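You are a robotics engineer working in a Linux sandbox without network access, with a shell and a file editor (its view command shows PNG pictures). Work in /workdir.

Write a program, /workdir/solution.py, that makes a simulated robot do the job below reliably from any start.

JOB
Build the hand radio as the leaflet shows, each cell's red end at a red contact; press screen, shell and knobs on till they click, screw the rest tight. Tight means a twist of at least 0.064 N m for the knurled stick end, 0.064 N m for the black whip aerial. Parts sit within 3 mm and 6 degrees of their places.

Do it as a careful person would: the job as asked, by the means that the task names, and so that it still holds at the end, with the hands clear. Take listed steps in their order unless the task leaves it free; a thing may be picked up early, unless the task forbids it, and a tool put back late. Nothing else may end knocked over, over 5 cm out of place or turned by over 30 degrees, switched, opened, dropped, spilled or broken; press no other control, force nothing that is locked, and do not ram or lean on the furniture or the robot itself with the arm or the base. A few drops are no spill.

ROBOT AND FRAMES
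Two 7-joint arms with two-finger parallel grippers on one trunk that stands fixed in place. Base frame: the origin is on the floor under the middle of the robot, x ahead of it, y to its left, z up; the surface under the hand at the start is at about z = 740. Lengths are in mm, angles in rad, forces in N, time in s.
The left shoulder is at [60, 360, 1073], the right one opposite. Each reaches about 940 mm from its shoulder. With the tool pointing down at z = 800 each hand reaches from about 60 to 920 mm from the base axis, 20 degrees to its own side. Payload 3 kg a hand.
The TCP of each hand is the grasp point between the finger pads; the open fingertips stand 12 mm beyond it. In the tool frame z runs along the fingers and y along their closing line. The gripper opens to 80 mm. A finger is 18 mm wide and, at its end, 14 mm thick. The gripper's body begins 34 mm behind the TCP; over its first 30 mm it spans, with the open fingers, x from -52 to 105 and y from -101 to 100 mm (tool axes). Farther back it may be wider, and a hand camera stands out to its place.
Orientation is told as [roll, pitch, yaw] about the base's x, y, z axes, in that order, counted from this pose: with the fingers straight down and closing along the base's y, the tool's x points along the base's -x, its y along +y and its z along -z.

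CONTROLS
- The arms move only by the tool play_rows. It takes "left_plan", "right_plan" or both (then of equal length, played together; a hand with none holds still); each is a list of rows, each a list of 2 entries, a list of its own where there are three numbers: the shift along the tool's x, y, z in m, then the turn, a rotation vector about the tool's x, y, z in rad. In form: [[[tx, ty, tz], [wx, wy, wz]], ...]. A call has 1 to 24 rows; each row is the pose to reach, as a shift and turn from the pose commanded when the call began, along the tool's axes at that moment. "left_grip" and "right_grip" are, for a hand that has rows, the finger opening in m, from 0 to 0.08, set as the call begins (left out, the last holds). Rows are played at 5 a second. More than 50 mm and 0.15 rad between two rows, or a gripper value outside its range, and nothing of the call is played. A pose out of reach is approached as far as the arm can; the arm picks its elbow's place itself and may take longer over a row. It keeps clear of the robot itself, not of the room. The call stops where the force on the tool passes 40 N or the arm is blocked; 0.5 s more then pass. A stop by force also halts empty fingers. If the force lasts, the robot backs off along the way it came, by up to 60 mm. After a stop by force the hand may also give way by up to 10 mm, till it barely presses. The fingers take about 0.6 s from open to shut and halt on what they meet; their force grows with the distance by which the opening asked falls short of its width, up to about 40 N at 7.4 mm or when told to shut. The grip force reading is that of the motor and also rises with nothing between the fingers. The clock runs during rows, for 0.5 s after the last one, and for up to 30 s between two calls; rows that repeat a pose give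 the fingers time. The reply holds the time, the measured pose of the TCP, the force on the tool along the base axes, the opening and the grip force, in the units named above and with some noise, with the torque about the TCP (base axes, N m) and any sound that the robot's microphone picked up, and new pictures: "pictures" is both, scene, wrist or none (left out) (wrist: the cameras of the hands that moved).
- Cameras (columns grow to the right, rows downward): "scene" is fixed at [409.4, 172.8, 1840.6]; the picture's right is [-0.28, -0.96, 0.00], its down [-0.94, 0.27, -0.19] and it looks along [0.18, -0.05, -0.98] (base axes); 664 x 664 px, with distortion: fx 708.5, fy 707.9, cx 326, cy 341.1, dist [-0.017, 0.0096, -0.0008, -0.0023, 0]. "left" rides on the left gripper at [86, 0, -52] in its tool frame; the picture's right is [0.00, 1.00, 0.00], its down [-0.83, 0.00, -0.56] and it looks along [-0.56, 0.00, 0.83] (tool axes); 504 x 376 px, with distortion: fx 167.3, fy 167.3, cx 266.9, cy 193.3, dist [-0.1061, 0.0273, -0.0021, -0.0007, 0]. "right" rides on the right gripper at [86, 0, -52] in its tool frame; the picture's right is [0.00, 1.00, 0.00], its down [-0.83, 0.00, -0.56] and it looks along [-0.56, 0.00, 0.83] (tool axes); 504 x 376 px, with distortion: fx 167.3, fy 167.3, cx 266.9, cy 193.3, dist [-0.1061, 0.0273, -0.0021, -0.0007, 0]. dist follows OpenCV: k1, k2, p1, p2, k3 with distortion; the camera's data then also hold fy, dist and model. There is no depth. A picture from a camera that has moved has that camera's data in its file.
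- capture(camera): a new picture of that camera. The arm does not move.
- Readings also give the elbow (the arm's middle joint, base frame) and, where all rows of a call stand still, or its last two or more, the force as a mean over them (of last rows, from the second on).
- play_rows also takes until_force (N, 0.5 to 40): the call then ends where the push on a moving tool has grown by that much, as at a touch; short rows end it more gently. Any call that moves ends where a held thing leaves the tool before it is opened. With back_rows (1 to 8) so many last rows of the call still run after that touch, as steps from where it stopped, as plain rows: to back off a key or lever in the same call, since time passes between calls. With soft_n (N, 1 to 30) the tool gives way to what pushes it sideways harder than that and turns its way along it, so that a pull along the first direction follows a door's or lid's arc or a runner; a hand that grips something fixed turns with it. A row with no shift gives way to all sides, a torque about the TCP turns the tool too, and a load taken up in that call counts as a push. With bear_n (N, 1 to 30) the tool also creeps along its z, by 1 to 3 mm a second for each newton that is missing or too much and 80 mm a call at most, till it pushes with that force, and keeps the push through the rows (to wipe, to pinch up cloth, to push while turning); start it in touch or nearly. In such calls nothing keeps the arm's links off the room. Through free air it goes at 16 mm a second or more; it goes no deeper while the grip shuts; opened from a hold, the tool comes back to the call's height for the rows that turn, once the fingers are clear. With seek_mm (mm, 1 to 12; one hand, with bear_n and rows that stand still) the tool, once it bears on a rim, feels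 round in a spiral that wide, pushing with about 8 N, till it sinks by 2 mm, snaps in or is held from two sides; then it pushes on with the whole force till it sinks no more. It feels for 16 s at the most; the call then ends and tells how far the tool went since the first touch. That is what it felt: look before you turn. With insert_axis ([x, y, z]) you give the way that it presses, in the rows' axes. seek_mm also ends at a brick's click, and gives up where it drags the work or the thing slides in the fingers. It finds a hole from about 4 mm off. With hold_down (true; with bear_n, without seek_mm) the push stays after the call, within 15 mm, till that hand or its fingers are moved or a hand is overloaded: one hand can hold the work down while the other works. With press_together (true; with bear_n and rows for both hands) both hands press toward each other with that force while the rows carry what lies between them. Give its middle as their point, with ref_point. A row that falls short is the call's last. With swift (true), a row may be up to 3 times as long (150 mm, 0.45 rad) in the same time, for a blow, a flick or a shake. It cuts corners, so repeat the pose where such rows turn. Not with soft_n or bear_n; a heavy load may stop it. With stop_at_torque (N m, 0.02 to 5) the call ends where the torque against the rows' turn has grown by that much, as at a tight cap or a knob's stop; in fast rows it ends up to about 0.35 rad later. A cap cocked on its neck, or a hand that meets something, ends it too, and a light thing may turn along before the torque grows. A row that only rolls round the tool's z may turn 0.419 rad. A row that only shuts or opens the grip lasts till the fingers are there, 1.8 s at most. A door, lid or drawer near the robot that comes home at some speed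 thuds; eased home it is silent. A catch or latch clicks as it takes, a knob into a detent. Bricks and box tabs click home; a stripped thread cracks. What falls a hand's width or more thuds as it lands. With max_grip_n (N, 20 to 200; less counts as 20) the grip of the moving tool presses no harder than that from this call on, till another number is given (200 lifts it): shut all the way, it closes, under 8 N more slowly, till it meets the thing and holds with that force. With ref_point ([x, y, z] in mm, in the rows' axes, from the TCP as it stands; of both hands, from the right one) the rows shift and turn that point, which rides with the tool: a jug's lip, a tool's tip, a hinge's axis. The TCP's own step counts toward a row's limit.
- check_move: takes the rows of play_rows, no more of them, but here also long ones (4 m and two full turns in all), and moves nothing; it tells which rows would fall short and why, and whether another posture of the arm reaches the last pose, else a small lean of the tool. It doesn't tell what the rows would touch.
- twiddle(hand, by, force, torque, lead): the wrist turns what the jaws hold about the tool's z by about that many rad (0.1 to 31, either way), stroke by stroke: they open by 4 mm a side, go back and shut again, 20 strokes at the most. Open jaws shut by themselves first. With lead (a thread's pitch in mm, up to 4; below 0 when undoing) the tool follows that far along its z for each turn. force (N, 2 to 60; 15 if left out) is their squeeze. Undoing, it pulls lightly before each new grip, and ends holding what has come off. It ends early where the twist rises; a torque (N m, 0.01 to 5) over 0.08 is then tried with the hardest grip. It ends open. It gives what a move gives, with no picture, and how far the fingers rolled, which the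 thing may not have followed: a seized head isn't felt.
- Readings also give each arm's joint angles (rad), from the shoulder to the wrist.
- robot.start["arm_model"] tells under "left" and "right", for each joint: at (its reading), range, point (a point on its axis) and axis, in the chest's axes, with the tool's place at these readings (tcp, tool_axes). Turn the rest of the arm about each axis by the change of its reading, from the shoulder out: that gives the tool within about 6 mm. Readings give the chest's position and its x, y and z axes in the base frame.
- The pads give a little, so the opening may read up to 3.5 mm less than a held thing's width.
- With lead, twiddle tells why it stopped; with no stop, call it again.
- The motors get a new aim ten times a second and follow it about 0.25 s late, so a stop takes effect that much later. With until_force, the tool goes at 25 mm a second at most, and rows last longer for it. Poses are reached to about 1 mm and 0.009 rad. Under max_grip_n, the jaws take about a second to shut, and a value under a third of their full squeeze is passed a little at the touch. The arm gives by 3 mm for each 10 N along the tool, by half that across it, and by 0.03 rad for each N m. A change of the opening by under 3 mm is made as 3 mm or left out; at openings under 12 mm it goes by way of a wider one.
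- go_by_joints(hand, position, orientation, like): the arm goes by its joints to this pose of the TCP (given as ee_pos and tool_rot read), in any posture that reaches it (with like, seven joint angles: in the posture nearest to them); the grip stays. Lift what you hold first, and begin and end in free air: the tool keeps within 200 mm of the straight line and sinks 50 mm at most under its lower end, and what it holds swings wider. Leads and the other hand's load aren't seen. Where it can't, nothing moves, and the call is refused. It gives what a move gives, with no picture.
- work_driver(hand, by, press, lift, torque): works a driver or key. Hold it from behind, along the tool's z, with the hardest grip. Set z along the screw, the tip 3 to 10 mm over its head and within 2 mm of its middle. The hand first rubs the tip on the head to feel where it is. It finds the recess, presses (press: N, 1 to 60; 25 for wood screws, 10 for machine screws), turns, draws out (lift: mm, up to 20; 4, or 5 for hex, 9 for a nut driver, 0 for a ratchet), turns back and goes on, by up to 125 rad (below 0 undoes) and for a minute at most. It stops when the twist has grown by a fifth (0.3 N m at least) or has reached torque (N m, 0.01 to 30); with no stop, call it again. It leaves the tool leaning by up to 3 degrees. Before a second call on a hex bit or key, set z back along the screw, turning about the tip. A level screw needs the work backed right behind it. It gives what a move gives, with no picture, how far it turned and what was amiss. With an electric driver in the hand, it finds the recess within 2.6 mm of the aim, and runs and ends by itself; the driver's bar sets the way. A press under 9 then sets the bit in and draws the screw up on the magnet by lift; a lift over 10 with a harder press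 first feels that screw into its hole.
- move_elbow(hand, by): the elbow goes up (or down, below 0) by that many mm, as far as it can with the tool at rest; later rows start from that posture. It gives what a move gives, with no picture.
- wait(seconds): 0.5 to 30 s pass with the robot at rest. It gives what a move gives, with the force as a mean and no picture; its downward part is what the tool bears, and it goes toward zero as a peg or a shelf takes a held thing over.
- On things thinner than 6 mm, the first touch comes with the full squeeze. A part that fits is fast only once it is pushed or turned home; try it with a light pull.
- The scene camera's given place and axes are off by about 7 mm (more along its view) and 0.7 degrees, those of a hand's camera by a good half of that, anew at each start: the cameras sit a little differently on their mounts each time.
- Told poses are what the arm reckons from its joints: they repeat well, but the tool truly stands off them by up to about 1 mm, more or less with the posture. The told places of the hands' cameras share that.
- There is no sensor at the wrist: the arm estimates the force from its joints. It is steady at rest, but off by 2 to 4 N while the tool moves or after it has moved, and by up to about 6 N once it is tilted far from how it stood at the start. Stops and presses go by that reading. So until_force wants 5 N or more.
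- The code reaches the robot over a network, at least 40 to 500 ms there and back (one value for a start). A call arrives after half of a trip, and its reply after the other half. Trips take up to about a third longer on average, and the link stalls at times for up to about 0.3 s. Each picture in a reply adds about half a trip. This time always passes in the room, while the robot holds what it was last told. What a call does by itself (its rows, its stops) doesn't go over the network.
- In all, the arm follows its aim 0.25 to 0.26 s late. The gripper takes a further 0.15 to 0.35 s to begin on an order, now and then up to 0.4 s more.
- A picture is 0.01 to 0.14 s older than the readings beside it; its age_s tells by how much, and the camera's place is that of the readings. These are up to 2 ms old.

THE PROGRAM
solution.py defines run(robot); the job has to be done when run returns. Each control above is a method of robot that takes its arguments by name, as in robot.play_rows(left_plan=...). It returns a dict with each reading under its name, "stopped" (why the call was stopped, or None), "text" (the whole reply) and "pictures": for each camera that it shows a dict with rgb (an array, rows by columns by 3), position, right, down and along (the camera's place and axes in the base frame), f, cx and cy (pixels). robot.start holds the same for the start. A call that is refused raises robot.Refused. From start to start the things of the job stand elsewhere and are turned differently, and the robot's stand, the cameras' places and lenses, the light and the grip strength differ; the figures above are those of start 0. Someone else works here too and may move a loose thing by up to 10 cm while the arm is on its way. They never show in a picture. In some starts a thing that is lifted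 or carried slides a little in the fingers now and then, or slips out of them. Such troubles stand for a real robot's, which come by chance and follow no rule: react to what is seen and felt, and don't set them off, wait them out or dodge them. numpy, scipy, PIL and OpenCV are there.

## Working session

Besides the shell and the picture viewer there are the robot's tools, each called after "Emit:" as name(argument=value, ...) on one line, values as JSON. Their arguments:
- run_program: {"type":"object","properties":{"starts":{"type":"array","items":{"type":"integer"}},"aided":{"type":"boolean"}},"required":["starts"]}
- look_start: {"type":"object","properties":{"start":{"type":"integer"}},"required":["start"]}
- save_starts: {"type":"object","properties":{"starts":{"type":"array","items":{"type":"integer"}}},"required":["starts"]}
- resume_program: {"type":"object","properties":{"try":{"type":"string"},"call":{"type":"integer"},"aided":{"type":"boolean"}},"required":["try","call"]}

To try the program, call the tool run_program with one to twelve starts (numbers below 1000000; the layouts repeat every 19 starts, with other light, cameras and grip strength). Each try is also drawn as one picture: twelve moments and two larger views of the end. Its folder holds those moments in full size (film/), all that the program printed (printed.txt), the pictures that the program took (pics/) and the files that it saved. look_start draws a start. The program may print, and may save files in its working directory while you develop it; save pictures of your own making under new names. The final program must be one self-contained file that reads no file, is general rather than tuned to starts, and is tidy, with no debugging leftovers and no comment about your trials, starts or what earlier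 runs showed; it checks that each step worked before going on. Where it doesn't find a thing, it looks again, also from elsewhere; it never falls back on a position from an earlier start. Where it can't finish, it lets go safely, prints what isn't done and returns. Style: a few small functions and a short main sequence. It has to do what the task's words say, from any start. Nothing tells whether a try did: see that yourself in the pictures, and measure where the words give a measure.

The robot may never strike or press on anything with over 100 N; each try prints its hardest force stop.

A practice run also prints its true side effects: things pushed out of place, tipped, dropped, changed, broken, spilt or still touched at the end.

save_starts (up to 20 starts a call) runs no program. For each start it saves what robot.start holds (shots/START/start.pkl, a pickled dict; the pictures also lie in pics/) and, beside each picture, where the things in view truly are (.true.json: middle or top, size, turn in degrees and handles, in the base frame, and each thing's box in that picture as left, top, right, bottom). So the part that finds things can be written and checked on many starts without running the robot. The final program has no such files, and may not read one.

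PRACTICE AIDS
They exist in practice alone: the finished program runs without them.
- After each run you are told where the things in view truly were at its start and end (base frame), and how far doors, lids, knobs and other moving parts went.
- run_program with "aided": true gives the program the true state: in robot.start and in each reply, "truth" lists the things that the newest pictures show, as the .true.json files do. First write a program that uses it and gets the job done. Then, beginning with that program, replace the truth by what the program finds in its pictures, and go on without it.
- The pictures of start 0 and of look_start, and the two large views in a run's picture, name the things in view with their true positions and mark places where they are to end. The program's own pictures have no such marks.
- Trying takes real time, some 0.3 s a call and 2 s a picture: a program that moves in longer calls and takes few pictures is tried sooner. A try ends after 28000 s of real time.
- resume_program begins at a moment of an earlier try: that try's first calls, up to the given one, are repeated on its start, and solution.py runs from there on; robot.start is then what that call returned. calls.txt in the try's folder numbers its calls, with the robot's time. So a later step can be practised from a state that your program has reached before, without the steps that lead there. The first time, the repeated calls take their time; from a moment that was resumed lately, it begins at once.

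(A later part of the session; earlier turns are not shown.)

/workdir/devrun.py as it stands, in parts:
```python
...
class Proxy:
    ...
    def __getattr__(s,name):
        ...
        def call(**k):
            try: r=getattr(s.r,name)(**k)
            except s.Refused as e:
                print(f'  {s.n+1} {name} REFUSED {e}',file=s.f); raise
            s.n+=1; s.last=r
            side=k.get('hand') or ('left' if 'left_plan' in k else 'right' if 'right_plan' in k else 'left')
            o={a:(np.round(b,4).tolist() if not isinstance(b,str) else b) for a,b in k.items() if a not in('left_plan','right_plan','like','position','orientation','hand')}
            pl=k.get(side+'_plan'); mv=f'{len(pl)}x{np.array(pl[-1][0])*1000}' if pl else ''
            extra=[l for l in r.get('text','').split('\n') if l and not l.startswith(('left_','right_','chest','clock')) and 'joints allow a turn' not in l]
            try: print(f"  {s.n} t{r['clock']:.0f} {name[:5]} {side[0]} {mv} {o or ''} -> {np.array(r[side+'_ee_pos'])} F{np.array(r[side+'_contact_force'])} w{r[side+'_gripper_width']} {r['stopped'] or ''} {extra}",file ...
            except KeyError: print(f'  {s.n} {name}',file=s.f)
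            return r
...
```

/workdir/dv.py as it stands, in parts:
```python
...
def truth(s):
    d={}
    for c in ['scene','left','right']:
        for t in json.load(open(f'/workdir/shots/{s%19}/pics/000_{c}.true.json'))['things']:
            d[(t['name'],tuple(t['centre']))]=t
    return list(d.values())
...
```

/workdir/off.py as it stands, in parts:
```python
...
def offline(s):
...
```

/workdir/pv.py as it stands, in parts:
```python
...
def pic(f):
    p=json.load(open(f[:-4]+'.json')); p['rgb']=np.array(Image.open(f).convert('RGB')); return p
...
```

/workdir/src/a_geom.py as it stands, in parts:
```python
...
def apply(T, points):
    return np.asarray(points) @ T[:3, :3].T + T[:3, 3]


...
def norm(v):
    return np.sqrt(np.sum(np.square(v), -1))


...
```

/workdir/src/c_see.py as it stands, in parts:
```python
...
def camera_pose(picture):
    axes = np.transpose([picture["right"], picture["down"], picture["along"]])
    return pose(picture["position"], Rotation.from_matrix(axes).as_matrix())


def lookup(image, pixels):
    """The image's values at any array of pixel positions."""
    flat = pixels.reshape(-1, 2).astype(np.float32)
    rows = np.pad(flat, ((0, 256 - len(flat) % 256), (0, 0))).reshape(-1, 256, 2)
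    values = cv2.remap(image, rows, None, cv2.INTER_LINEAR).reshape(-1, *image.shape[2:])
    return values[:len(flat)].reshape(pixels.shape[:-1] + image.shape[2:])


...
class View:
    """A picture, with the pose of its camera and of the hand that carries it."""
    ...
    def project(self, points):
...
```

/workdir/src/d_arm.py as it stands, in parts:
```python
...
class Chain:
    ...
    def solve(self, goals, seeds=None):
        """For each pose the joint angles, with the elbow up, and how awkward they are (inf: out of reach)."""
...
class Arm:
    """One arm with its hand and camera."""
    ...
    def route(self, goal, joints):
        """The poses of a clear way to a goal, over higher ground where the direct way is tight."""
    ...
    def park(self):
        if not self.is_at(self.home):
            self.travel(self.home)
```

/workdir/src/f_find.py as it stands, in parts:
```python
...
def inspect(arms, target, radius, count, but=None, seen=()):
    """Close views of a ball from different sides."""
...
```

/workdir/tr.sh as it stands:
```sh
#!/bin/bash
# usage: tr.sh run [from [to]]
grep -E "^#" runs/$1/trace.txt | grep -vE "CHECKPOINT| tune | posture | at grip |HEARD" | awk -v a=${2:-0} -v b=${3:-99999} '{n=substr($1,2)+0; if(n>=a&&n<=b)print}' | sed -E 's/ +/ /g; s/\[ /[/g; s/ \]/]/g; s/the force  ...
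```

```bash
cd /workdir && sed -i "s/s.n+=1; s.last=r$/s.n+=1; s.last=r if 'clock' in r else s.last/" devrun.py && grep -n "s.n+=1" devrun.py; for s in 117 119 122 123; do echo "=== $s"; ./tr.sh 014_start$s | grep -v "File\|^  " | head -70; done
```

```text
21:            s.n+=1; s.last=r if 'clock' in r else s.last
=== 117
#48 identify upper shell [667.35 -342.5 758.69] [('upper shell', 0.65)]
#48 identify red gimbal [646.4 269.47 758.69] [('red gimbal', 0.54)]
#48 identify blue gimbal [658.58 149.49 758.69] [('blue gimbal', 0.49)]
#48 identify board [618.72 61.43 758.69] [('board', 0.56)]
#48 identify cell [590.49 209.38 758.69] [('cell', 0.33)]
#48 identify cell [498.46 229.24 749.69] [('cell', 0.39)]
#48 identify knob [475.2 -246.8 749.69] [('knob', 0.58)]
#48 identify knob [527.12 -198.72 758.69] [('knob', 0.44)]
#54 identify aerial [734.6 141.61 758.69] [('aerial', 0.06), ('screen', 0.46), ('speaker', 0.16), ('sender', 0.11), ('pot', 0.06), ('stick end', 0.2)]
#60 identify aerial [759.23 -266.36 758.69] [('aerial', 0.67), ('speaker', 0.17), ('sender', 0.12), ('pot', 0.1), ('stick end', 0.25)]
#64 identify speaker [731.04 -142.4 758.69] [('speaker', 0.44), ('sender', 0.09), ('pot', 0.06), ('stick end', 0.18)]
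#68 identify sender [462.95 -86.81 749.69] [('sender', 0.13), ('pot', 0.65), ('stick end', 0.17)]
#74 identify sender [486.57 157.22 749.69] [('sender', 0.16), ('pot', 0.68), ('stick end', 0.17)]
#80 identify sender [531.05 -150.71 758.69] [('sender', 0.08), ('stick end', 0.12)]
#86 identify sender [750.34 305.63 749.69] [('sender', 0.17), ('stick end', 0.27)]
#90 identify sender [738.4 265.61 758.69] [('sender', 0.19), ('stick end', 0.24)]
#96 identify sender [631.51 -446.55 758.69] [('sender', 0.11), ('stick end', 0.17)]
#100 identify sender [531.17 -226.71 758.69] [('sender', 0.12), ('stick end', 0.41)]
#104 identify sender [607.51 -446.59 758.69] [('sender', 0.06), ('stick end', 0.14)]
#110 identify stick end [618.34 305.43 749.69] [('sender', 0.08), ('stick end', 0.26)]
#116 identify stick end [647.5 -442.53 758.69] [('sender', 0.1), ('stick end', 0.05)]
#116 route 240 -0.345 11
#120 identify stick end [847.32 -326.22 749.69] [('sender', 0.21), ('stick end', 0.26)]
#122 route 240 -2.09 51
#126 identify stick end [679.5 -442.48 758.69] [('sender', 0.06), ('stick end', 0.05)]
#133 identify stick end [742.55 169.62 758.69] [('sender', 0.1), ('stick end', 0.12)]
#187 identify sender [750.1 305.71 749.53] [('sender', 0.18), ('stick end', 0.25)]
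#191 identify sender [738.19 265.69 758.53] [('sender', 0.51), ('stick end', 0.18)]
#197 identify stick end [574.92 -66.67 758.53] [('stick end', 0.46)]
#200 scene 60.7 7.16 0.718
#200 Traceback (most recent call last):
=== 119
#48 identify upper shell [663.5 -293.19 758.15] [('upper shell', 0.66)]
#48 identify red gimbal [806.61 319.02 749.15] [('red gimbal', 0.35)]
#54 identify blue gimbal [842.76 215.07 749.15] [('blue gimbal', 0.29)]
#54 identify board [618.91 110.74 758.15] [('board', 0.53)]
#54 identify cell [590.69 262.7 758.15] [('cell', 0.35)]
#54 identify cell [350.96 78.35 749.15] [('cell', 0.35)]
#54 identify knob [519.18 -69.4 758.15] [('knob', 0.46)]
#54 identify knob [407.47 -273.56 749.15] [('knob', 0.59)]
#58 identify aerial [590.53 374.7 749.15] [('aerial', 0.1), ('screen', 0.4), ('speaker', 0.28), ('sender', 0.1), ('pot', 0.19), ('stick end', 0.22)]
#64 identify aerial [763.39 -217.05 758.15] [('aerial', 0.64), ('speaker', 0.16), ('sender', 0.1), ('pot', 0.12), ('stick end', 0.25)]
#70 identify speaker [730.89 130.91 758.15] [('speaker', 0.39), ('sender', 0.06), ('pot', 0.06), ('stick end', 0.15)]
#76 identify sender [467.15 -53.48 749.15] [('sender', 0.15), ('pot', 0.53), ('stick end', 0.18)]
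#76 route 240 -11.7 44
#78 identify sender [463.43 -241.48 749.15] [('sender', 0.0)]
#82 route 240 -10.9 14
#84 identify sender [470.97 70.53 749.15] [('sender', 0.14), ('pot', 0.56), ('stick end', 0.26)]
#90 identify sender [491.66 -401.44 749.15] [('sender', 0.17), ('stick end', 0.48)]
#96 identify sender [562.54 366.66 749.15] [('sender', 0.07), ('stick end', 0.19)]
#98 route 240 -12.6 18
#100 identify sender [342.93 98.34 749.15] [('sender', 0.1), ('stick end', 0.27)]
#100 route 240 -0.6 18
#104 identify sender [810.79 195.02 749.15] [('sender', 0.19), ('stick end', 0.21)]
#104 route 240 -4.49 18
#108 identify sender [366.93 98.38 749.15] [('sender', 0.08), ('stick end', 0.21)]
#108 route 240 -8.7 7
#110 route 240 -25.9 11
#112 identify stick end [350.99 58.35 749.15] [('sender', 0.07), ('stick end', 0.13)]
#112 route 240 -16.9 39
#119 identify stick end [611.65 -393.27 758.15] [('sender', 0.05), ('stick end', 0.09)]
#125 identify stick end [326.94 94.32 749.15] [('sender', 0.08), ('stick end', 0.17)]
#125 route 240 -72.1 10
#126 identify stick end [370.99 58.38 749.15] [('stick end', 0.0)]
#126 route 240 -35.4 12
#127 identify stick end [594.64 298.71 758.15] [('stick end', 0.0)]
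#127 route 240 -7.09 18
=== 122
#52 identify upper shell [406.49 -267.15 748.76] [('upper shell', 0.06)]
#56 identify upper shell [438.48 -315.16 748.76] [('upper shell', 0.03)]
#60 identify upper shell [350.49 -271.13 748.76] [('upper shell', 0.02)]
#64 identify upper shell [402.51 -211.15 748.76] [('upper shell', 0.02)]
#68 identify upper shell [450.46 -371.16 748.76] [('upper shell', 0.07)]
#68 identify red gimbal [622.69 460.79 748.76] [('red gimbal', 0.47)]
#68 identify blue gimbal [674.63 244.78 757.76] [('blue gimbal', 0.6)]
#68 identify board [618.61 160.79 757.76] [('board', 0.43)]
#68 identify cell [434.6 116.84 748.76] [('cell', 0.4)]
#68 identify cell [590.65 312.8 757.76] [('cell', 0.37)]
#68 identify knob [526.56 -23.18 757.76] [('knob', 0.38)]
#72 identify knob [570.46 -371.19 757.76] [('knob', 0.25)]
#76 identify knob [578.46 -387.2 757.76] [('knob', 0.08)]
#80 identify knob [562.47 -355.19 757.76] [('knob', 0.08)]
#84 identify knob [554.46 -379.19 757.76] [('knob', 0.07)]
#90 identify aerial [706.67 372.77 757.76] [('aerial', 0.09), ('screen', 0.46), ('speaker', 0.19), ('sender', 0.17), ('pot', 0.14), ('stick end', 0.21)]
#96 identify aerial [762.52 -167.25 757.76] [('aerial', 0.48), ('speaker', 0.09), ('sender', 0.05), ('pot', 0.06), ('stick end', 0.09)]
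#100 identify speaker [726.57 20.76 757.76] [('speaker', 0.34), ('sender', 0.07), ('pot', 0.06), ('stick end', 0.12)]
#106 identify sender [542.58 68.81 757.76] [('sender', 0.11), ('pot', 0.51), ('stick end', 0.3)]
#110 identify sender [842.66 348.73 748.76] [('sender', 0.6), ('pot', 0.24), ('stick end', 0.33)]
#116 identify pot [666.5 -247.22 757.76] [('pot', 0.05), ('stick end', 0.2)]
#120 identify pot [606.52 -155.2 757.76] [('pot', 0.04), ('stick end', 0.25)]
#124 identify pot [478.54 -107.17 748.76] [('pot', 0.2), ('stick end', 0.4)]
#129 identify pot [630.52 -151.21 757.76] [('pot', 0.02), ('stick end', 0.16)]
#135 identify pot [486.61 168.83 748.76] [('pot', 0.62), ('stick end', 0.2)]
#135 route 240 -10.2 18
#141 identify stick end [406.51 -199.15 748.76] [('stick end', 0.32)]
#198 identify upper shell [414.28 -287.13 749.19] [('upper shell', 0.04)]
#203 identify upper shell [422.33 -231.14 749.19] [('upper shell', 0.02)]
#207 identify upper shell [430.24 -343.14 749.19] [('upper shell', 0.05)]
#211 identify upper shell [426.37 -175.14 749.19] [('upper shell', 0.05)]
#215 identify upper shell [454.2 -395.16 749.19] [('upper shell', 0.04)]
#219 identify knob [570.22 -371.26 758.19] [('knob', 0.33)]
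#255 identify upper shell [414.31 -259.13 749.19] [('upper shell', 0.03)]
#259 identify upper shell [362.33 -235.09 749.19] [('upper shell', 0.02)]
#263 identify upper shell [438.26 -311.15 749.19] [('upper shell', 0.02)]
#267 identify upper shell [410.35 -203.13 749.19] [('upper shell', 0.02)]
#271 identify upper shell [410.4 -143.13 749.19] [('upper shell', 0.02)]
#308 identify upper shell [410.3 -271.13 749.19] [('upper shell', 0.05)]
#312 identify upper shell [434.25 -323.15 749.19] [('upper shell', 0.02)]
#316 identify upper shell [414.34 -215.13 749.19] [('upper shell', 0.01)]
#320 identify upper shell [354.3 -267.08 749.19] [('upper shell', 0.02)]
#324 identify upper shell [418.39 -159.13 749.19] [('upper shell', 0.04)]
#327 scene 48.2 7.72 0.609
#327 Traceback (most recent call last):
=== 123
#48 identify upper shell [716.83 -292.58 757.41] [('upper shell', 0.53)]
#48 identify red gimbal [888.89 283.4 748.41] [('red gimbal', 0.41)]
#48 identify blue gimbal [708.89 199.42 757.41] [('blue gimbal', 0.56)]
#48 identify board [668.88 111.43 757.41] [('board', 0.57)]
#48 identify cell [604.9 331.43 757.41] [('cell', 0.47)]
#48 identify cell [640.89 263.43 757.41] [('cell', 0.34)]
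#48 identify knob [544.82 -376.56 748.41] [('knob', 0.53)]
#48 identify knob [612.82 -428.57 757.41] [('knob', 0.34)]
#52 identify aerial [808.84 -216.59 757.41] [('aerial', 0.64), ('screen', 0.16), ('speaker', 0.19), ('sender', 0.1), ('pot', 0.08), ('stick end', 0.16)]
#56 identify screen [780.87 35.42 757.41] [('screen', 0.05), ('speaker', 0.39), ('sender', 0.05), ('pot', 0.04), ('stick end', 0.16)]
#60 identify screen [616.86 -36.57 757.41] [('screen', 0.1), ('sender', 0.09), ('pot', 0.56), ('stick end', 0.21)]
#66 identify screen [648.9 327.43 757.41] [('screen', 0.49), ('sender', 0.12), ('pot', 0.09), ('stick end', 0.19)]
#72 identify sender [504.88 151.45 748.41] [('sender', 0.13), ('pot', 0.65), ('stick end', 0.2)]
#76 identify sender [844.9 371.41 748.41] [('sender', 0.24), ('stick end', 0.18)]
#82 identify sender [480.85 -160.55 748.41] [('sender', 0.06), ('stick end', 0.35)]
#82 route 240 -1.96 49
#85 identify sender [452.84 -212.55 748.41] [('sender', 0.0)]
#92 identify sender [824.9 359.41 748.41] [('sender', 0.57), ('stick end', 0.29)]
#98 identify stick end [676.82 -392.57 757.41] [('stick end', 0.09)]
#102 identify stick end [656.82 -392.57 757.41] [('stick end', 0.07)]
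#106 identify stick end [724.82 -392.58 757.41] [('stick end', 0.0)]
#110 identify stick end [696.82 -392.58 757.41] [('stick end', 0.18)]
#117 identify stick end [856.87 79.41 748.41] [('stick end', 0.21)]
#171 identify stick end [452.68 -216.39 748.68] [('stick end', 0.36)]
#174 scene 64.6 7.73 0.686
#174 Traceback (most recent call last):
```

```bash
cd /workdir && ls runs/014_start122 | head; ls runs/014_start122/pics | head -5; cat pv.py ds.py | head -80; ls shots; cat runs/014_start122/printed.txt | head -30
```

```text
calls.txt
ck_327_bearings.pkl
film
film.png
pics
printed.txt
solution.py
trace.txt
000_left.json
000_left.png
000_right.json
000_right.png
000_scene.json
"""views from a run's pics with the calibrated mounts of a checkpoint"""
from ds import *
import devrun,json,glob
from dv import truth
from g_job import *
from PIL import Image
def pic(f):
    p=json.load(open(f[:-4]+'.json')); p['rgb']=np.array(Image.open(f).convert('RGB')); return p
def run_views(run,arms):
    out=[]
    for f in sorted(glob.glob(f'/workdir/runs/{run}/pics/*.png')):
        n,side=f.split('/')[-1][:-4].split('_')
        if side=='scene': continue
        arm=arms[side=='right']; p=pic(f); p0=pic(f'/workdir/runs/{run}/pics/000_{side}.png')
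        told=pose((86,0,-52),np.transpose([[0,1,0],unit(np.array([-.83,0,-.56])),unit(np.array([-.56,0,.83]))]))
        c=camera_pose(p); tilt=np.radians(34); told=pose((86,0,-52),np.transpose([[0,1,0],[-np.cos(tilt),0,-np.sin(tilt)],[-np.sin(tilt),0,np.cos(tilt)]]))
        if getattr(arm,'told',None) is not None: told=arm.told
        tool=inv(arm.bias)@c@inv(told)
        v=View(p,tool@arm.mount,tool); v.n=int(n); v.side=side; out.append(v)
    return out
import sys; sys.path[:0]=['/workdir','/workdir/src']
import pickle,numpy as np,cv2
from dv import grid,gam
STARTS=[0,1,2,4,5,6,7,10,13,14,15,16]
def load(s): return pickle.load(open(f'/workdir/runs/006_start{s}/log.pkl','rb'))
from c_see import *
np.set_printoptions(precision=2,suppress=True,linewidth=220)
def views_of(s,d=None):
    d=d or load(s); cal=pickle.load(open('/workdir/v/cal.pkl','rb'))
    out=[]
    for e in d['log']:
        v=View(e['picture'],e['tool']@cal[s,e['side']][1],e['tool']); v.tag=e['tag']; v.side=e['side']; out.append(v)
    return d,out,cal[s,'left'][0]
def crop(v,c,half,n=240,draw=(),g=.7,col=(0,255,255)):
    c=np.array(c,float); dd=unit(c-v.eye); up=Z if abs(dd[2])<.995 else v.camera[:3,1]
    r=unit(np.cross(dd,up)); dn=np.cross(dd,r); k=(np.arange(n)+.5-n/2)/n*2*half
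    uv=v.project(c+k[None,:,None]*r+k[:,None,None]*dn).astype(np.float32)
    im=gam(cv2.remap(np.ascontiguousarray(v.picture['rgb'][...,::-1]),uv[...,0],uv[...,1],cv2.INTER_CUBIC),g)
    for sh,T in draw:
        P=sh.outline(T,v.eye)[0]; q=P-v.eye; q=q*(norm(c-v.eye)/(q@dd))[:,None]
        for a,b in zip(q@r,q@dn):
            cv2.circle(im,(int((a/half+1)*n/2*16-8),int((b/half+1)*n/2*16-8)),12,col,-1,cv2.LINE_AA,4)
    return im
def label(im,t): cv2.putText(im,str(t),(3,13),0,.45,(255,255,255),3); cv2.putText(im,str(t),(3,13),0,.45,(0,0,0)); return im
NAMES={'round cell':CELL,'red stick gimbal':RED_GIMBAL,'blue stick gimbal':BLUE_GIMBAL,'trim pot':POT,'small speaker':SPEAKER,'main circuit board':BOARD,'sender module':SENDER,'radio screen':SCREEN,'upper radio shell':SHELL,'orange trim knob':KNOB,'knurled stick end':STICK,'black whip aerial':AERIAL}
0
1
10
11
12
13
14
15
16
17
18
2
3
4
5
6
7
8
9
CRASH
```

```bash
cd /workdir && python -c "
from dv import *
for t in truth(8): print(t)
" | cut -c1-220; ls runs/014_start122/film
```

```text
{'name': 'round cell', 'centre': [439.0, 114.0, 749.0], 'size': [65.0, 18.0, 18.0], 'yaw': -37.0, 'tilt': 9, 'foot_top_z': [739.0, 759.0], 'box': [452, -138, 607, 11]}
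{'name': 'red stick gimbal', 'centre': [628.0, 465.0, 764.0], 'size': [44.0, 44.0, 48.0], 'yaw': -3.0, 'tilt': 0, 'foot_top_z': [740.0, 788.0], 'box': [570, 90, 679, 133]}
{'name': 'trim pot', 'centre': [496.0, 160.0, 761.0], 'size': [22.0, 18.0, 42.0], 'yaw': -88.0, 'tilt': 0, 'foot_top_z': [740.0, 782.0], 'box': [467, 13, 529, 45]}
{'name': 'round cell', 'centre': [589.0, 305.0, 758.0], 'size': [65.0, 18.0, 18.0], 'yaw': -90.0, 'tilt': 3, 'foot_top_z': [748.0, 767.0], 'box': [501, 89, 574, 109]}
{'name': 'blue stick gimbal', 'centre': [665.0, 240.0, 773.0], 'size': [44.0, 44.0, 48.0], 'yaw': -90.0, 'tilt': 0, 'foot_top_z': [749.0, 797.0], 'box': [441, 132, 486, 156]}
{'name': 'trim pot', 'centre': [535.0, 73.0, 770.0], 'size': [22.0, 18.0, 42.0], 'yaw': 118.0, 'tilt': 0, 'foot_top_z': [749.0, 791.0], 'box': [408, 58, 436, 78]}
{'name': 'small speaker', 'centre': [735.0, 24.0, 758.0], 'size': [18.0, 18.0, 18.0], 'yaw': 162.0, 'tilt': 0, 'foot_top_z': [749.0, 767.0], 'box': [355, 164, 366, 174]}
{'name': 'main circuit board', 'centre': [631.0, 165.0, 761.0], 'size': [42.0, 62.0, 11.0], 'yaw': -90.0, 'tilt': 0, 'foot_top_z': [756.0, 767.0], 'box': [419, 110, 456, 141]}
{'name': 'sender module', 'centre': [850.0, 347.0, 760.0], 'size': [36.0, 16.0, 41.0], 'yaw': -15.0, 'tilt': 0, 'foot_top_z': [740.0, 781.0], 'box': [440, 199, 459, 214]}
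{'name': 'radio screen', 'centre': [710.0, 376.0, 761.0], 'size': [40.0, 28.0, 24.0], 'yaw': 163.0, 'tilt': 0, 'foot_top_z': [749.0, 773.0], 'box': [490, 153, 534, 174]}
{'name': 'upper radio shell', 'centre': [655.0, -245.0, 769.0], 'size': [176.0, 120.0, 40.0], 'yaw': -90.0, 'tilt': 0, 'foot_top_z': [749.0, 789.0], 'box': [191, 100, 289, 163]}
{'name': 'orange trim knob', 'centre': [529.0, -21.0, 756.0], 'size': [20.0, 20.0, 15.0], 'yaw': -156.0, 'tilt': 0, 'foot_top_z': [749.0, 764.0], 'box': [360, 54, 377, 69]}
{'name': 'orange trim knob', 'centre': [570.0, -371.0, 756.0], 'size': [20.0, 20.0, 15.0], 'yaw': -146.0, 'tilt': 0, 'foot_top_z': [749.0, 764.0], 'box': [165, 81, 180, 94]}
{'name': 'knurled stick end', 'centre': [477.0, -107.0, 746.0], 'size': [12.0, 12.0, 18.0], 'yaw': 70.0, 'tilt': 90, 'foot_top_z': [739.0, 753.0], 'box': [316, 12, 328, 30]}
{'name': 'knurled stick end', 'centre': [407.0, -200.0, 746.0], 'size': [12.0, 12.0, 18.0], 'yaw': -66.0, 'tilt': 90, 'foot_top_z': [739.0, 753.0], 'box': [260, -55, 271, -40]}
{'name': 'black whip aerial', 'centre': [755.0, -160.0, 790.0], 'size': [13.0, 13.0, 83.0], 'yaw': -90.0, 'tilt': 0, 'foot_top_z': [749.0, 832.0], 'box': [279, 172, 287, 196]}
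00_0s.png
01_40s.png
02_70s.png
03_105s.png
04_165s.png
05_208s.png
06_309s.png
07_393s.png
08_544s.png
09_753s.png
10_837s.png
11_909s.png
```

View /workdir/runs/014_start122/film.png

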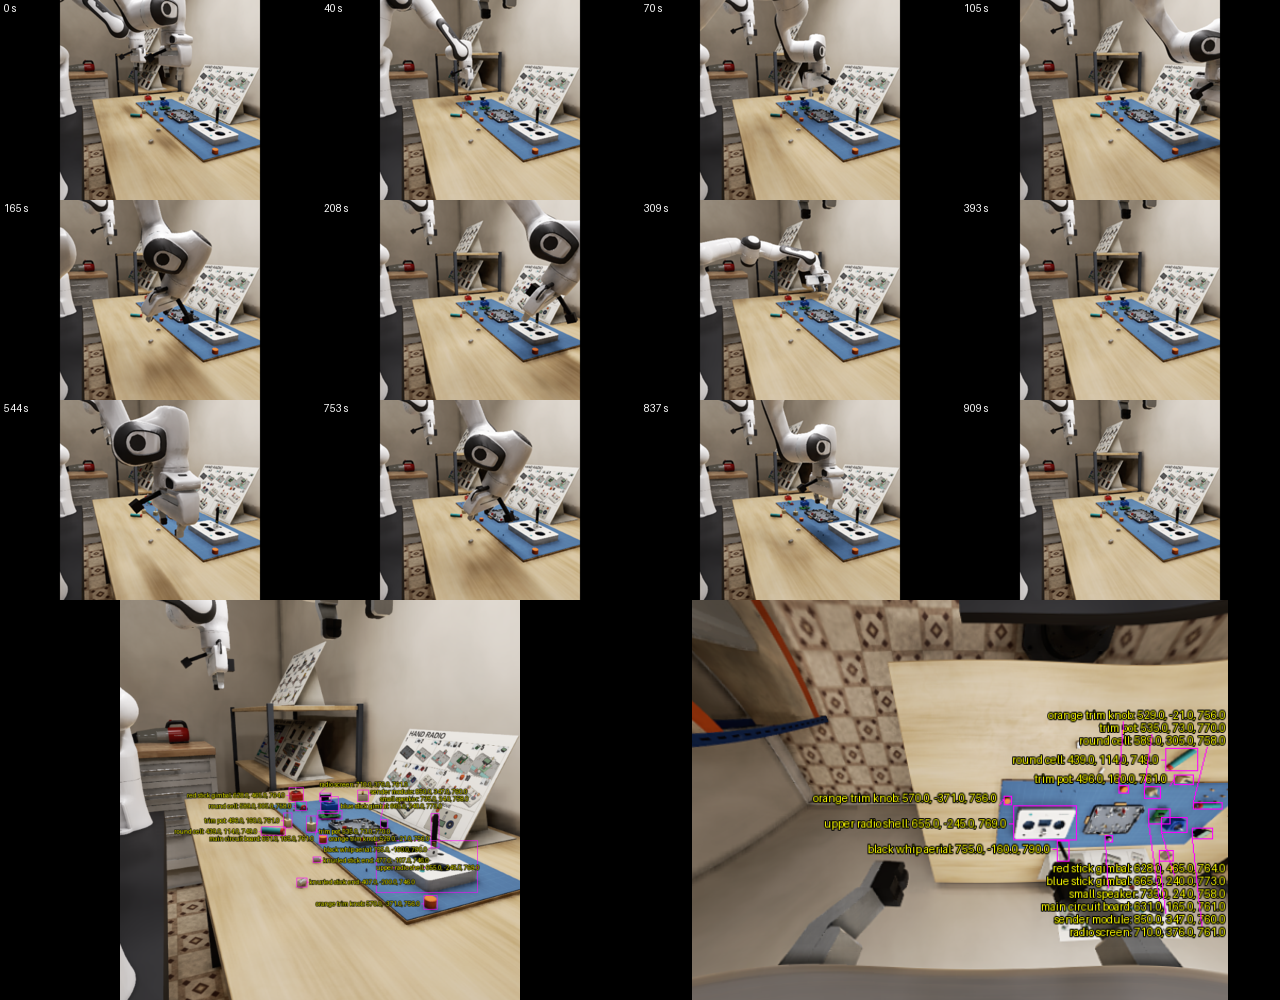

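```bash
cd /workdir && cat dv.py | head -40; python - <<'E'
import glob,cv2,numpy as np
from dv import grid
fs=sorted(glob.glob('/workdir/runs/014_start122/pics/*right.png'))
print([f.split('/')[-1] for f in fs[:16]])
ims=[cv2.imread(f) for f in fs[5:11]]
cv2.imwrite('/workdir/v/a.png',np.vstack([np.hstack(ims[:3]),np.hstack(ims[3:6])]))
E
```

```text
import numpy as np,cv2,pickle,json
def Kof(p): return np.array([[p['f'],0,p['cx']],[0,p['fy'],p['cy']],[0,0,1.]])
def proj(p,X):
    X=np.atleast_2d(np.array(X,float))
    c=(X-p['position'])@np.array([p['right'],p['down'],p['along']]).T
    return cv2.projectPoints(c,np.zeros(3),np.zeros(3),Kof(p),np.array(p['dist'],float))[0][:,0]
def virt(p,T,half,n=400):
    """virtual upright pinhole view centred on T"""
    T=np.array(T,float); d=T-p['position']; d/=np.linalg.norm(d)
    up=np.array([0,0,1.]) if abs(d[2])<.995 else np.array(p['down'])
    r=np.cross(d,up); r/=np.linalg.norm(r); dn=np.cross(d,r)
    g=(np.arange(n)+.5-n/2)/n*2*half
    X=T+g[None,:,None]*r+g[:,None,None]*dn
    uv=proj(p,X.reshape(-1,3)).reshape(n,n,2).astype(np.float32)
    return cv2.remap(np.ascontiguousarray(p['rgb'][:,:,::-1]),uv[...,0],uv[...,1],cv2.INTER_CUBIC)
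def grid(ims,c):
    ims=list(ims)
    while len(ims)%c: ims.append(np.zeros_like(ims[0]))
    return np.vstack([np.hstack(ims[i:i+c]) for i in range(0,len(ims),c)])
def truth(s):
    d={}
    for c in ['scene','left','right']:
        for t in json.load(open(f'/workdir/shots/{s%19}/pics/000_{c}.true.json'))['things']:
            d[(t['name'],tuple(t['centre']))]=t
    return list(d.values())
def gam(im,g=.7): return (255*(im/255.)**g).astype(np.uint8)
['000_right.png', '038_right.png', '041_right.png', '043_right.png', '047_right.png', '049_right.png', '052_right.png', '055_right.png', '057_right.png', '060_right.png', '063_right.png', '065_right.png', '068_right.png', '070_right.png', '073_right.png', '076_right.png']
```

View /workdir/v/a.png

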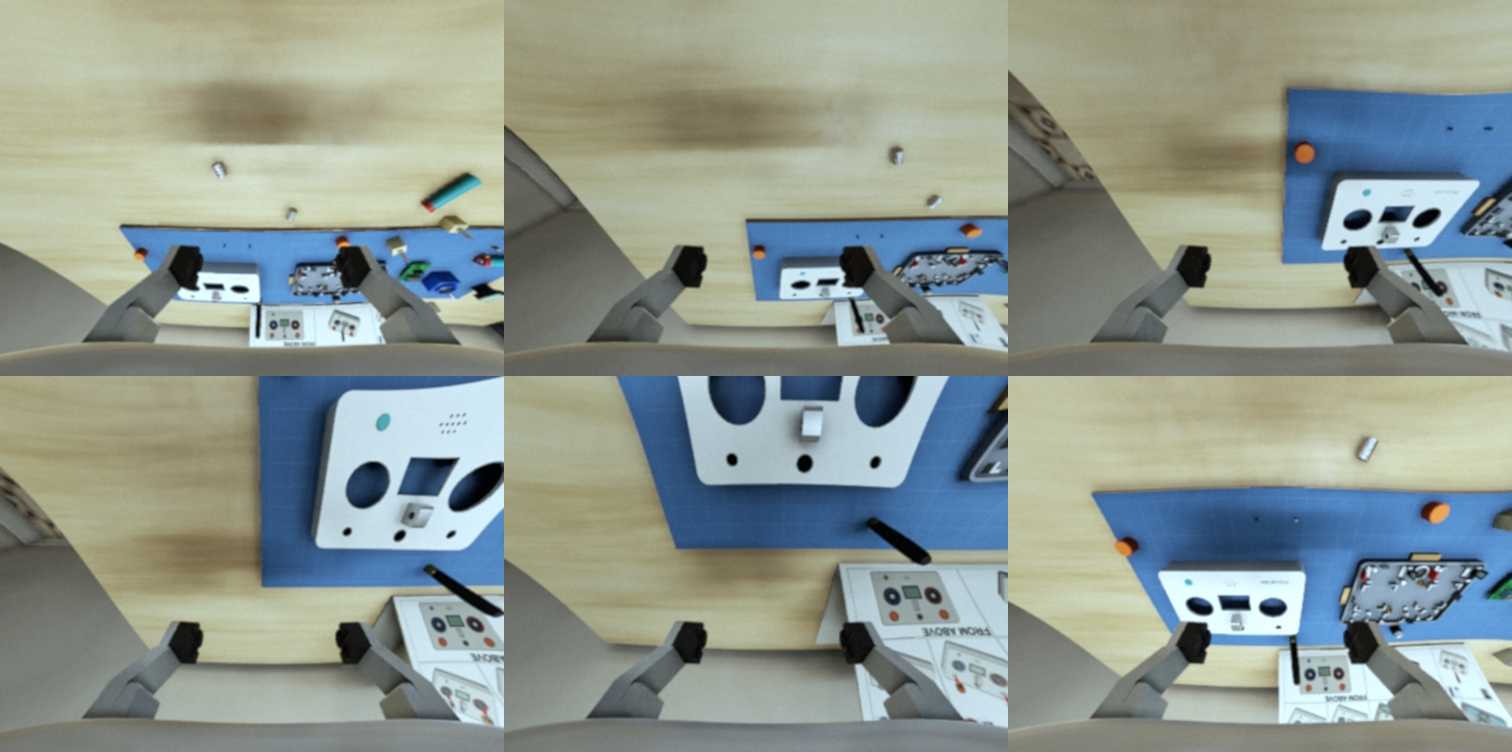

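```bash
cd /workdir && cat > t21.py <<'E'
from pv import *
import sys
def stats(run,s):
    tr=truth(s); sh=[t for t in tr if 'upper' in t['name']]
    for side in('left','right'):
        fs=sorted(glob.glob(f'/workdir/runs/{run}/pics/*_{side}.png'))[:12]
        rows=[]
        for f in fs:
            p=pic(f); v=View(p,camera_pose(p)); L=np.log(v.image+10); 
            br=L[...,2]-L[...,0]; m=(br>.45)&(L.mean(2)>3.8); m[318:]=0
            mat=np.median(L[m],0) if m.sum()>2000 else np.full(3,np.nan)
            body=np.median(L[355:370,150:350],(0,1))
            w=np.full(3,np.nan)
            if sh:
                c=np.array(sh[0]['centre']); P=np.array([(c[0]+x,c[1]+y,c[2]+3.6) for x in(-45,-35) for y in(-30,-20,20,30)]); px=v.project(P)
                if np.all((px[:,0]>20)&(px[:,0]<480)&(px[:,1]>10)&(px[:,1]<240)) and norm(v.eye-c)<400: w=np.median(lookup(L,px),0)
            m=(br<-.1)&(L.mean(2)>4.5); m[240:]=0; wood=np.median(L[m],0) if m.sum()>2000 else np.full(3,np.nan)
            rows.append([[a[0]-a[1],a[2]-a[1],a.mean()] for a in(mat,body,w,wood)])
        rows=np.array(rows); import warnings; warnings.simplefilter('ignore')
        md=np.nanmedian(rows,0); sd=np.nanstd(rows,0)
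        print(s,side[0],'mat',md[0],sd[0],'body',md[1],sd[1][:2],'white',md[2],'wood',md[3])
for s in range(114,126): stats(f'014_start{s}',s)
E
OMP_NUM_THREADS=1 python t21.py
```

```text
114 l mat [-0.41  0.31  4.72] [0.01 0.02 0.08] body [ 0.01 -0.07  4.89] [0.02 0.03] white [-0.01 -0.02  5.46] wood [ 0.08 -0.25  5.08]
114 r mat [-0.41  0.32  4.67] [0.01 0.01 0.13] body [-0.01 -0.04  4.87] [0.03 0.04] white [-0.02 -0.01  5.42] wood [ 0.08 -0.24  5.08]
115 l mat [-0.34  0.27  4.76] [0.01 0.01 0.1 ] body [ 0.07 -0.09  4.84] [0.02 0.03] white [ 0.02 -0.03  5.43] wood [ 0.13 -0.27  5.08]
115 r mat [-0.35  0.29  4.67] [0.01 0.01 0.14] body [ 0.05 -0.08  4.85] [0.02 0.03] white [ 0.01 -0.03  5.39] wood [ 0.11 -0.27  5.08]
116 l mat [-0.4   0.3   4.78] [0.01 0.02 0.11] body [ 0.04 -0.08  4.7 ] [0.03 0.06] white [-0.02  0.01  5.43] wood [ 0.07 -0.23  5.16]
116 r mat [-0.38  0.29  4.77] [0.01 0.02 0.15] body [ 0.03 -0.08  4.85] [0.03 0.04] white [-0.02 -0.02  5.49] wood [ 0.08 -0.24  5.15]
117 l mat [-0.31  0.24  4.63] [0.01 0.01 0.1 ] body [ 0.09 -0.13  4.93] [0.02 0.03] white [ 0.03 -0.05  5.42] wood [ 0.13 -0.29  5.03]
117 r mat [-0.33  0.27  4.73] [0.   0.01 0.13] body [ 0.06 -0.09  5.01] [0.02 0.03] white [ 0.   -0.03  5.43] wood [ 0.1  -0.27  5.13]
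118 l mat [-0.35  0.33  4.68] [0.01 0.02 0.11] body [ 0.06 -0.04  4.78] [0.02 0.04] white [ 0.03 -0.01  5.49] wood [ 0.14 -0.24  5.07]
118 r mat [-0.36  0.33  4.67] [0.01 0.01 0.14] body [ 0.06 -0.07  4.77] [0.02 0.04] white [ 0.01 -0.02  5.4 ] wood [ 0.12 -0.25  5.11]
119 l mat [-0.37  0.28  4.77] [0.01 0.01 0.12] body [ 0.04 -0.07  4.97] [0.03 0.04] white [ 0.01 -0.02  5.52] wood [ 0.11 -0.24  5.17]
119 r mat [-0.34  0.28  4.81] [0.01 0.02 0.12] body [ 0.06 -0.07  5.15] [0.02 0.03] white [ 0.03 -0.03  5.52] wood [ 0.12 -0.25  5.24]
120 l mat [-0.38  0.34  4.73] [0.01 0.02 0.09] body [0.02 0.   5.07] [0.02 0.03] white [-0.01  0.02  5.4 ] wood [ 0.09 -0.19  5.11]
120 r mat [-0.37  0.33  4.75] [0.01 0.02 0.16] body [ 0.04 -0.03  5.02] [0.02 0.02] white [ 0.   -0.01  5.38] wood [ 0.09 -0.2   5.15]
121 l mat [-0.3   0.29  4.58] [0.01 0.01 0.09] body [ 0.12 -0.1   4.85] [0.02 0.03] white [ 0.06 -0.03  5.43] wood [ 0.18 -0.29  5.07]
121 r mat [-0.36  0.31  4.58] [0.01 0.   0.13] body [ 0.06 -0.08  4.86] [0.02 0.03] white [ 0.   -0.02  5.38] wood [ 0.14 -0.29  4.97]
122 l mat [-0.37  0.32  4.78] [0.01 0.02 0.08] body [ 0.06 -0.08  4.78] [0.03 0.04] white [-0.03  0.01  5.47] wood [ 0.08 -0.23  5.15]
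122 r mat [-0.46  0.36  4.77] [0.01 0.02 0.15] body [-0.03 -0.03  4.92] [0.03 0.04] white [-0.11  0.05  5.46] wood [-0.01 -0.17  5.14]
123 l mat [-0.36  0.29  4.71] [0.01 0.01 0.13] body [ 0.06 -0.1   4.95] [0.02 0.03] white [-0.01 -0.01  5.46] wood [ 0.11 -0.27  5.12]
123 r mat [-0.36  0.27  4.5 ] [0.01 0.01 0.13] body [ 0.07 -0.12  4.65] [0.03 0.03] white [-0.   -0.04  5.22] wood [ 0.11 -0.3   4.91]
124 l mat [-0.26  0.23  4.69] [0.01 0.01 0.1 ] body [ 0.13 -0.15  4.85] [0.03 0.04] white [ 0.04 -0.04  5.49] wood [ 0.18 -0.33  5.04]
124 r mat [-0.31  0.23  4.69] [0.   0.01 0.14] body [ 0.11 -0.16  4.88] [0.03 0.06] white [ 0.01 -0.06  5.4 ] wood [ 0.13 -0.34  5.09]
125 l mat [-0.35  0.24  4.76] [0.01 0.01 0.11] body [ 0.05 -0.12  4.83] [0.03 0.04] white [ 0.   -0.03  5.46] wood [ 0.11 -0.29  5.08]
125 r mat [-0.34  0.25  4.74] [0.   0.01 0.16] body [ 0.07 -0.13  4.97] [0.02 0.03] white [ 0.01 -0.03  5.49] wood [ 0.1  -0.29  5.15]
```

```bash
cd /workdir && grep -nE "^  (7[5-9]|8[0-3]|12[2-9]|13[0-9]) " runs/014_start119/trace.txt | cut -c1-420; echo; grep -E "^  (8[2-8]) " runs/014_start123/trace.txt | cut -c1-420;  python -c "
from dv import *
for t in truth(5): print(t['name'],t['centre'],t['yaw'],t['tilt'])
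"
```

```text
93:  75 t187 play_ r 16x[ 23.49  11.56 -12.21]  -> [469.2 -44.3 825.7] F[-0.1 -1.8 -1. ] w79.9  []
95:  76 t188 play_ r 1x[0. 0. 0.] {'pictures': 'wrist'} -> [469.2 -44.3 825.8] F[-0.1 -2.  -0.7] w79.9  []
98:  77 t196 play_ r 24x[ 202.64  308.94 -219.29]  -> [ 151.1 -313.7  866.6] F[-2.  -0.2  0.3] w79.9  ["right hand out of reach, approached as far as the arm can: row 20 (row 20: the arm would meet the robot's body; short by 16.0 mm and 0.105 rad)"]
99:  78 t202 play_ r 21x[-200.79 -160.4  -208.68]  -> [372.3 -76.3 798.4] F[-2.5 -0.7  1.7] w79.9  []
102:  79 t207 play_ r 23x[-120.75  -34.32 -479.82]  -> [ 459.8 -200.6 1270.6] F[ 0.7 -0.6 -0.1] w79.9  []
103:  80 t209 go_by r   -> [ 499.7 -380.1 1298.6] F[-0.1  1.5 -0.1] w79.9  []
104:  81 t214 play_ l 17x[-114.7  -389.73  329.07]  -> [484.9  70.1 819.6] F[-1.7 -0.1  0.8] w79.9  []
106:  82 t215 play_ l 1x[0. 0. 0.] {'pictures': 'wrist'} -> [485.1  70.4 819.7] F[-1.5  0.1  0.6] w79.9  []
108:  83 t219 play_ l 15x[-70.32 -50.65  25.74]  -> [557.9  19.4 834.3] F[-2.5  1.2 -0.5] w79.9  []
177:  122 t340 play_ l 17x[ -10.17 -365.81  322.13]  -> [380.2  94.6 827.2] F[-0.5  0.9 -0.6] w79.9  []
179:  123 t341 play_ l 1x[0. 0. 0.] {'pictures': 'wrist'} -> [380.3  94.7 827.2] F[-0.4  0.1 -0.7] w79.9  []
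180:  124 t346 play_ l 22x[ 55.72 -59.16  -1.82]  -> [327.1  34.7 811.7] F[-1.1 -0.4  0.7] w79.9  []
182:  125 t347 play_ l 1x[0. 0. 0.] {'pictures': 'wrist'} -> [327.1  34.8 811.9] F[-1.2 -0.5  0.7] w79.9  []
185:  126 t351 play_ l 11x[-7.35 26.67 -0.17]  -> [297.9  80.2 769.6] F[-0.6  0.9  2.8] w79.6 stopped in row 7 (left hand): the force on the tool passed its limit at 44 N (the readings are from after the stop); the commanded pose is now the measured one ['stops so far: 1, the hardest at 44 N', 'stopped in row 7 (left hand): the force on the tool passed its limit at 44 N (the readings are from after the stop); the com
189:  127 t355 play_ l 13x[ 239.77  108.01 -199.74]  -> [568.3 252.4 821.6] F[-1.1 -0.7 -1.1] w79.9  ['stops so far: 1, the hardest at 44 N']
193:  128 t361 play_ l 19x[-242.36  205.86  134.68]  -> [624.2 -88.8 835.4] F[-0.5  0.9  1.2] w79.9  ['stops so far: 1, the hardest at 44 N']
195:  129 t362 go_by l   -> [624.4 -88.6 835.8] F[-1.   1.1 -0.5] w79.9  ['stops so far: 1, the hardest at 44 N']
196:  130 t364 play_ l 2x[ -0.49  -0.22 -45.  ] {'until_force': 15} -> [623.7 -88.5 880.9] F[-1.   0.1 -0.5] w79.9  ['stops so far: 1, the hardest at 44 N']
197:  131 t365 go_by r   -> [ 499.8 -379.8 1297.8] F[1.4 0.4 0.2] w79.9  ['stops so far: 1, the hardest at 44 N']
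198:  132 t370 play_ l 21x[ 335.44 -502.63 -269.8 ]  -> [ 370.   459.3 1148.9] F[ 0.7  0.4 -1. ] w79.9  ['stops so far: 1, the hardest at 44 N']
200:  133 t372 go_by l   -> [ 370.4  460.1 1148.5] F[-1.9  0.9 -0.1] w79.9  ['stops so far: 1, the hardest at 44 N']

  82 t212 play_ r 1x[0. 0. 0.] {'pictures': 'wrist'} -> [ 517.9 -146.5  823.5] F[ 0.2 -0.6 -1. ] w79.9  []
  83 t219 play_ r 24x[ 110.12  384.78 -184.78]  -> [ 151.5 -329.5  893.2] F[-1.2 -1.1  0.5] w79.9  ["right hand out of reach, approached as far as the arm can: row 22 (row 22: the arm would meet the robot's body; short by 15.0 mm and 0.105 rad)"]
  84 t222 play_ r 24x[-220.15  -70.21 -276.28]  -> [ 250.4 -254.1  948.3] F[-0.7 -0.1 -0.8] w79.9  ["right hand out of reach, approached as far as the arm can: row 10 (row 10: the arm would meet the robot's body; short by 18.0 mm and 0.14 rad)"]
  85 t223 play_ r 2x[43.38  7.6  31.49]  -> [ 250.4 -254.3  948.2] F[-0.5 -0.5 -0.7] w79.9  ["right hand out of reach, approached as far as the arm can: row 1 (row 1: the arm would meet the robot's body; short by 41.0 mm and 0.105 rad)"]
  86 t225 play_ r 24x[ 130.87  274.88 -232.07]  -> [ 177.7 -310.6 1066.8] F[-1.3 -1.  -0.6] w79.9  ["right hand out of reach, approached as far as the arm can: row 4 (row 4: the arm would meet the robot's body; short by 20.0 mm and 0.035 rad)"]
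  87 t228 play_ r 20x[ 169.93  297.73 -194.46]  -> [ 159.4 -421.3 1128. ] F[-1.8  0.4 -2.4] w79.9  ['right hand out of reach, approached as far as the arm can: row 7 (row 7: joint 1, 2 at its end (1 is at the shoulder); short by 12.0 mm and 0.052 rad)']
  88 t234 go_by r   -> [ 370.3 -460.2 1299.8] F[-2.2 -0.6 -1.5] w79.9  []
round cell [357.0, 76.0, 749.0] -3.0 9
red stick gimbal [807.0, 326.0, 770.0] 50.0 12
trim pot [466.0, -53.0, 761.0] 129.0 0
round cell [589.0, 255.0, 758.0] -90.0 3
blue stick gimbal [849.0, 217.0, 764.0] 110.0 0
trim pot [477.0, 65.0, 749.0] -118.0 90
small speaker [737.0, 134.0, 758.0] -44.0 0
main circuit board [631.0, 115.0, 761.0] -90.0 0
sender module [780.0, 209.0, 769.0] 146.0 0
radio screen [590.0, 374.0, 757.0] -75.0 65
upper radio shell [655.0, -295.0, 769.0] -90.0 0
orange trim knob [519.0, -70.0, 756.0] 134.0 0
orange trim knob [409.0, -275.0, 747.0] -33.0 0
knurled stick end [462.0, -241.0, 746.0] -58.0 90
knurled stick end [491.0, -404.0, 746.0] 74.0 90
black whip aerial [755.0, -210.0, 790.0] -90.0 0
```

```bash
cd /workdir && cat off.py; echo ----; cat fake.py; echo ----; cat t19.py; echo ---; cat ed.py; cat quick.py
```

```text
"""offline arms from a saved start with the true parts"""
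from pv import *
import c_see,e_plan,g_job,time
class R:
    Refused=KeyError
    def __init__(s,st): s.start=st
def offline(s):
    st=pickle.load(open(f'/workdir/shots/{s}/start.pkl','rb')); arms=set_up(R(st)); bench=arms[0].bench
    cal=pickle.load(open('/workdir/v/cal.pkl','rb'))
    if (s,'left') in cal: bench.tray=cal[s,'left'][0]; bench.leaflet=bench.tray@LEAFLET_AT
    for t in truth(s):
        K=NAMES.get(t['name'])
        if K is None: continue
        T=turned(Z*np.radians(t['yaw']+90*(K is not CELL)))@(turned(Y*np.pi/2) if K is CELL or t['tilt']>50 else np.eye(4))
        if K in bench.missing(): bench.parts.append(Part(K,pose(t['centre'])@T@pose(-K.shape.middle),0))
    p=st['pictures']['scene']; bench.leaflet=find_leaflet([aligned(View(p,camera_pose(p)),bench)],bench)
    return arms
----
import sys,pickle,time; sys.path[:0]=['/workdir/src']
from d_arm import *
import dv
class Fake:
    class Refused(Exception): pass
    def __init__(s,n):
        s.start=pickle.load(open(f'/workdir/shots/{n}/start.pkl','rb')); s.start['truth']=dv.truth(n); s.r=dict(s.start); s.n=0; s.t=0
        s.C={h:Chain(s.start,h) for h in('left','right')}
    def set(s,h,T,q):
        s.r[h+'_ee_pos']=T[:3,3]; s.r[h+'_tool_rot']=Rotation.from_matrix((T@DOWN)[:3,:3]).as_euler('xyz'); s.r[h+'_joint angles']=q; s.n+=1
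        return dict(s.r)
    def go_by_joints(s,hand,position,orientation,like):
        s.t+=.8+1.4*np.abs(np.array(like)-s.r[hand+'_joint angles']).max()
        return s.set(hand,pose(position,Rotation.from_euler('xyz',orientation).as_matrix())@DOWN,np.array(like))
    def play_rows(s,**k):
        s.t+=.8; return dict(s.r)
if __name__=='__main__':
    import solution,os; os.chdir('/tmp')
    for n in map(int,sys.argv[1:]):
        t=time.time(); f=Fake(n); solution.run(f); print(n,f.n,f.t,time.time()-t)
----
from off import *
for s in map(int,sys.argv[1:]):
    arms=offline(s); b=arms[0].bench; out=[]; t0=time.time(); miss=[k.name for k in b.missing()]
    b.missing=lambda: []
    for seat in radio_seats():
        goal=b.tray@seat.T; L=[p for p in b.loose() if p.kind is seat.kind]
        if not L: continue
        p=min(L,key=lambda p:norm(p.middle-goal[:3,3])); steps=[]
        for _ in range(6):
            pl=plan_seat(p,goal,arms)
            if pl: break
            for mv in sorted([o for o in b.loose() if norm(o.middle-p.middle)<150],key=lambda o:norm(o.middle-p.middle)):
                pl2=plan_rest(mv,arms); k=pl2 and ('up' if lean(pl2.goal)<.4 else 'lay')+str(round(pl2.width))
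                if pl2: break
            if not pl2: steps.append('FAIL'); break
            steps.append(f"{k}{'' if mv is p else ':'+mv.kind.name}({pl2.cost:.1f})"); mv.T=on_ground(mv.kind,pl2.goal,apply(pl2.goal,mv.kind.shape.middle),b)
        if steps or pl.cost>2: out.append(f"{seat.kind.name} {' '.join(steps)} {pl and round(pl.cost,1)}")
        p.T,p.seated=goal,True
    print(s,round(time.time()-t0),miss,out,flush=True)
---
def sub(f,a,b,n=1):
    f='/workdir/src/'+f; s=open(f).read(); assert s.count(a)>=1,(f,a); open(f,'w').write(s.replace(a,b,n))
def between(f,a,b,new):
    f='/workdir/src/'+f; s=open(f).read(); i=s.index(a); j=s.index(b,i) if b else len(s); open(f,'w').write(s[:i]+new+s[j:])
import os
import g_job as m
from g_job import *
from ds import NAMES
from dv import truth
START=int(os.getcwd().split('start')[1].split('_')[0])
def quick_bearings(px):
    arms=set_up(px); bench=arms[0].bench
    for t in truth(START):
        K=NAMES.get(t['name'])
        if K is None: continue
        R=turned(Z*np.radians(t['yaw']+90*(K is not CELL)))@(turned(Y*np.pi/2) if K is CELL or t['tilt']>50 else np.eye(4))
        bench.parts.append(Part(K,pose(t['centre'])@R@pose(-K.shape.middle),0))
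    V=[]
    for arm in arms: a,b=tray_views(arm,130),scan(arm,[(-200,100),(-80,190)]); tune(arm,a,b); V+=a+b
    bench.leaflet=find_leaflet(V,bench); bench.scene=aligned(scene_view(arms),bench)
    return arms
```

```bash
cd /workdir && cat > t22.py <<'E'
from off import *
import d_arm,collections
def sim(arms):
    """arms teleport; routes are logged"""
    log=[]
    def travel(self,goal,joints=None):
        if goal is not self.home: self.other.park()
        joints=self.chain.solve(goal)[0][0] if joints is None else joints
        t=time.time(); rows=self.route(goal,joints)
        log.append((self.side,self.tool,self.joints,goal,joints,len(rows),time.time()-t))
        self.tool=self.aim=goal; self.joints=joints
    Arm.travel=travel
    Arm.look=lambda self,**k: type('V',(),dict(eye=apply(self.tool,self.mount[:3,3])))
    return log
if __name__=='__main__':
  for s in map(int,sys.argv[1:]):
    arms=offline(s); b=arms[0].bench; log=sim(arms); bad=[]
    d_arm.note=lambda *w: bad.append((len(log),w))
    for p in list(b.parts):
        try: inspect(arms,p.middle,p.kind.shape.size/2+16,2)
        except Trouble as e: print('T',p.kind.name,e)
    print(s,len(log),'rows',np.mean([l[5] for l in log]),max(l[5] for l in log),'t',np.mean([l[6] for l in log]))
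    for i,w in bad:
        if w[2]<-3: l=log[i]; print('  ',l[0],w[2:],l[1][:3,3],l[2],l[3][:3,3],l[4])
E
OMP_NUM_THREADS=1 python t22.py 5 9 3 8 & OMP_NUM_THREADS=1 python t22.py 0 1 2 4; wait
```

```text
0 36 rows 12.38888888888889 24 t 0.1498571236928304
1 36 rows 14.86111111111111 49 t 0.18230833609898886
2 34 rows 11.117647058823529 20 t 0.12904587212730856
4 34 rows 11.235294117647058 28 t 0.1430971201728372
5 36 rows 14.333333333333334 52 t 0.17257353332307604
9 34 rows 11.205882352941176 42 t 0.13145839466768153
3 38 rows 12.131578947368421 23 t 0.13410463458613345
8 34 rows 12.264705882352942 45 t 0.15119272821089802
```

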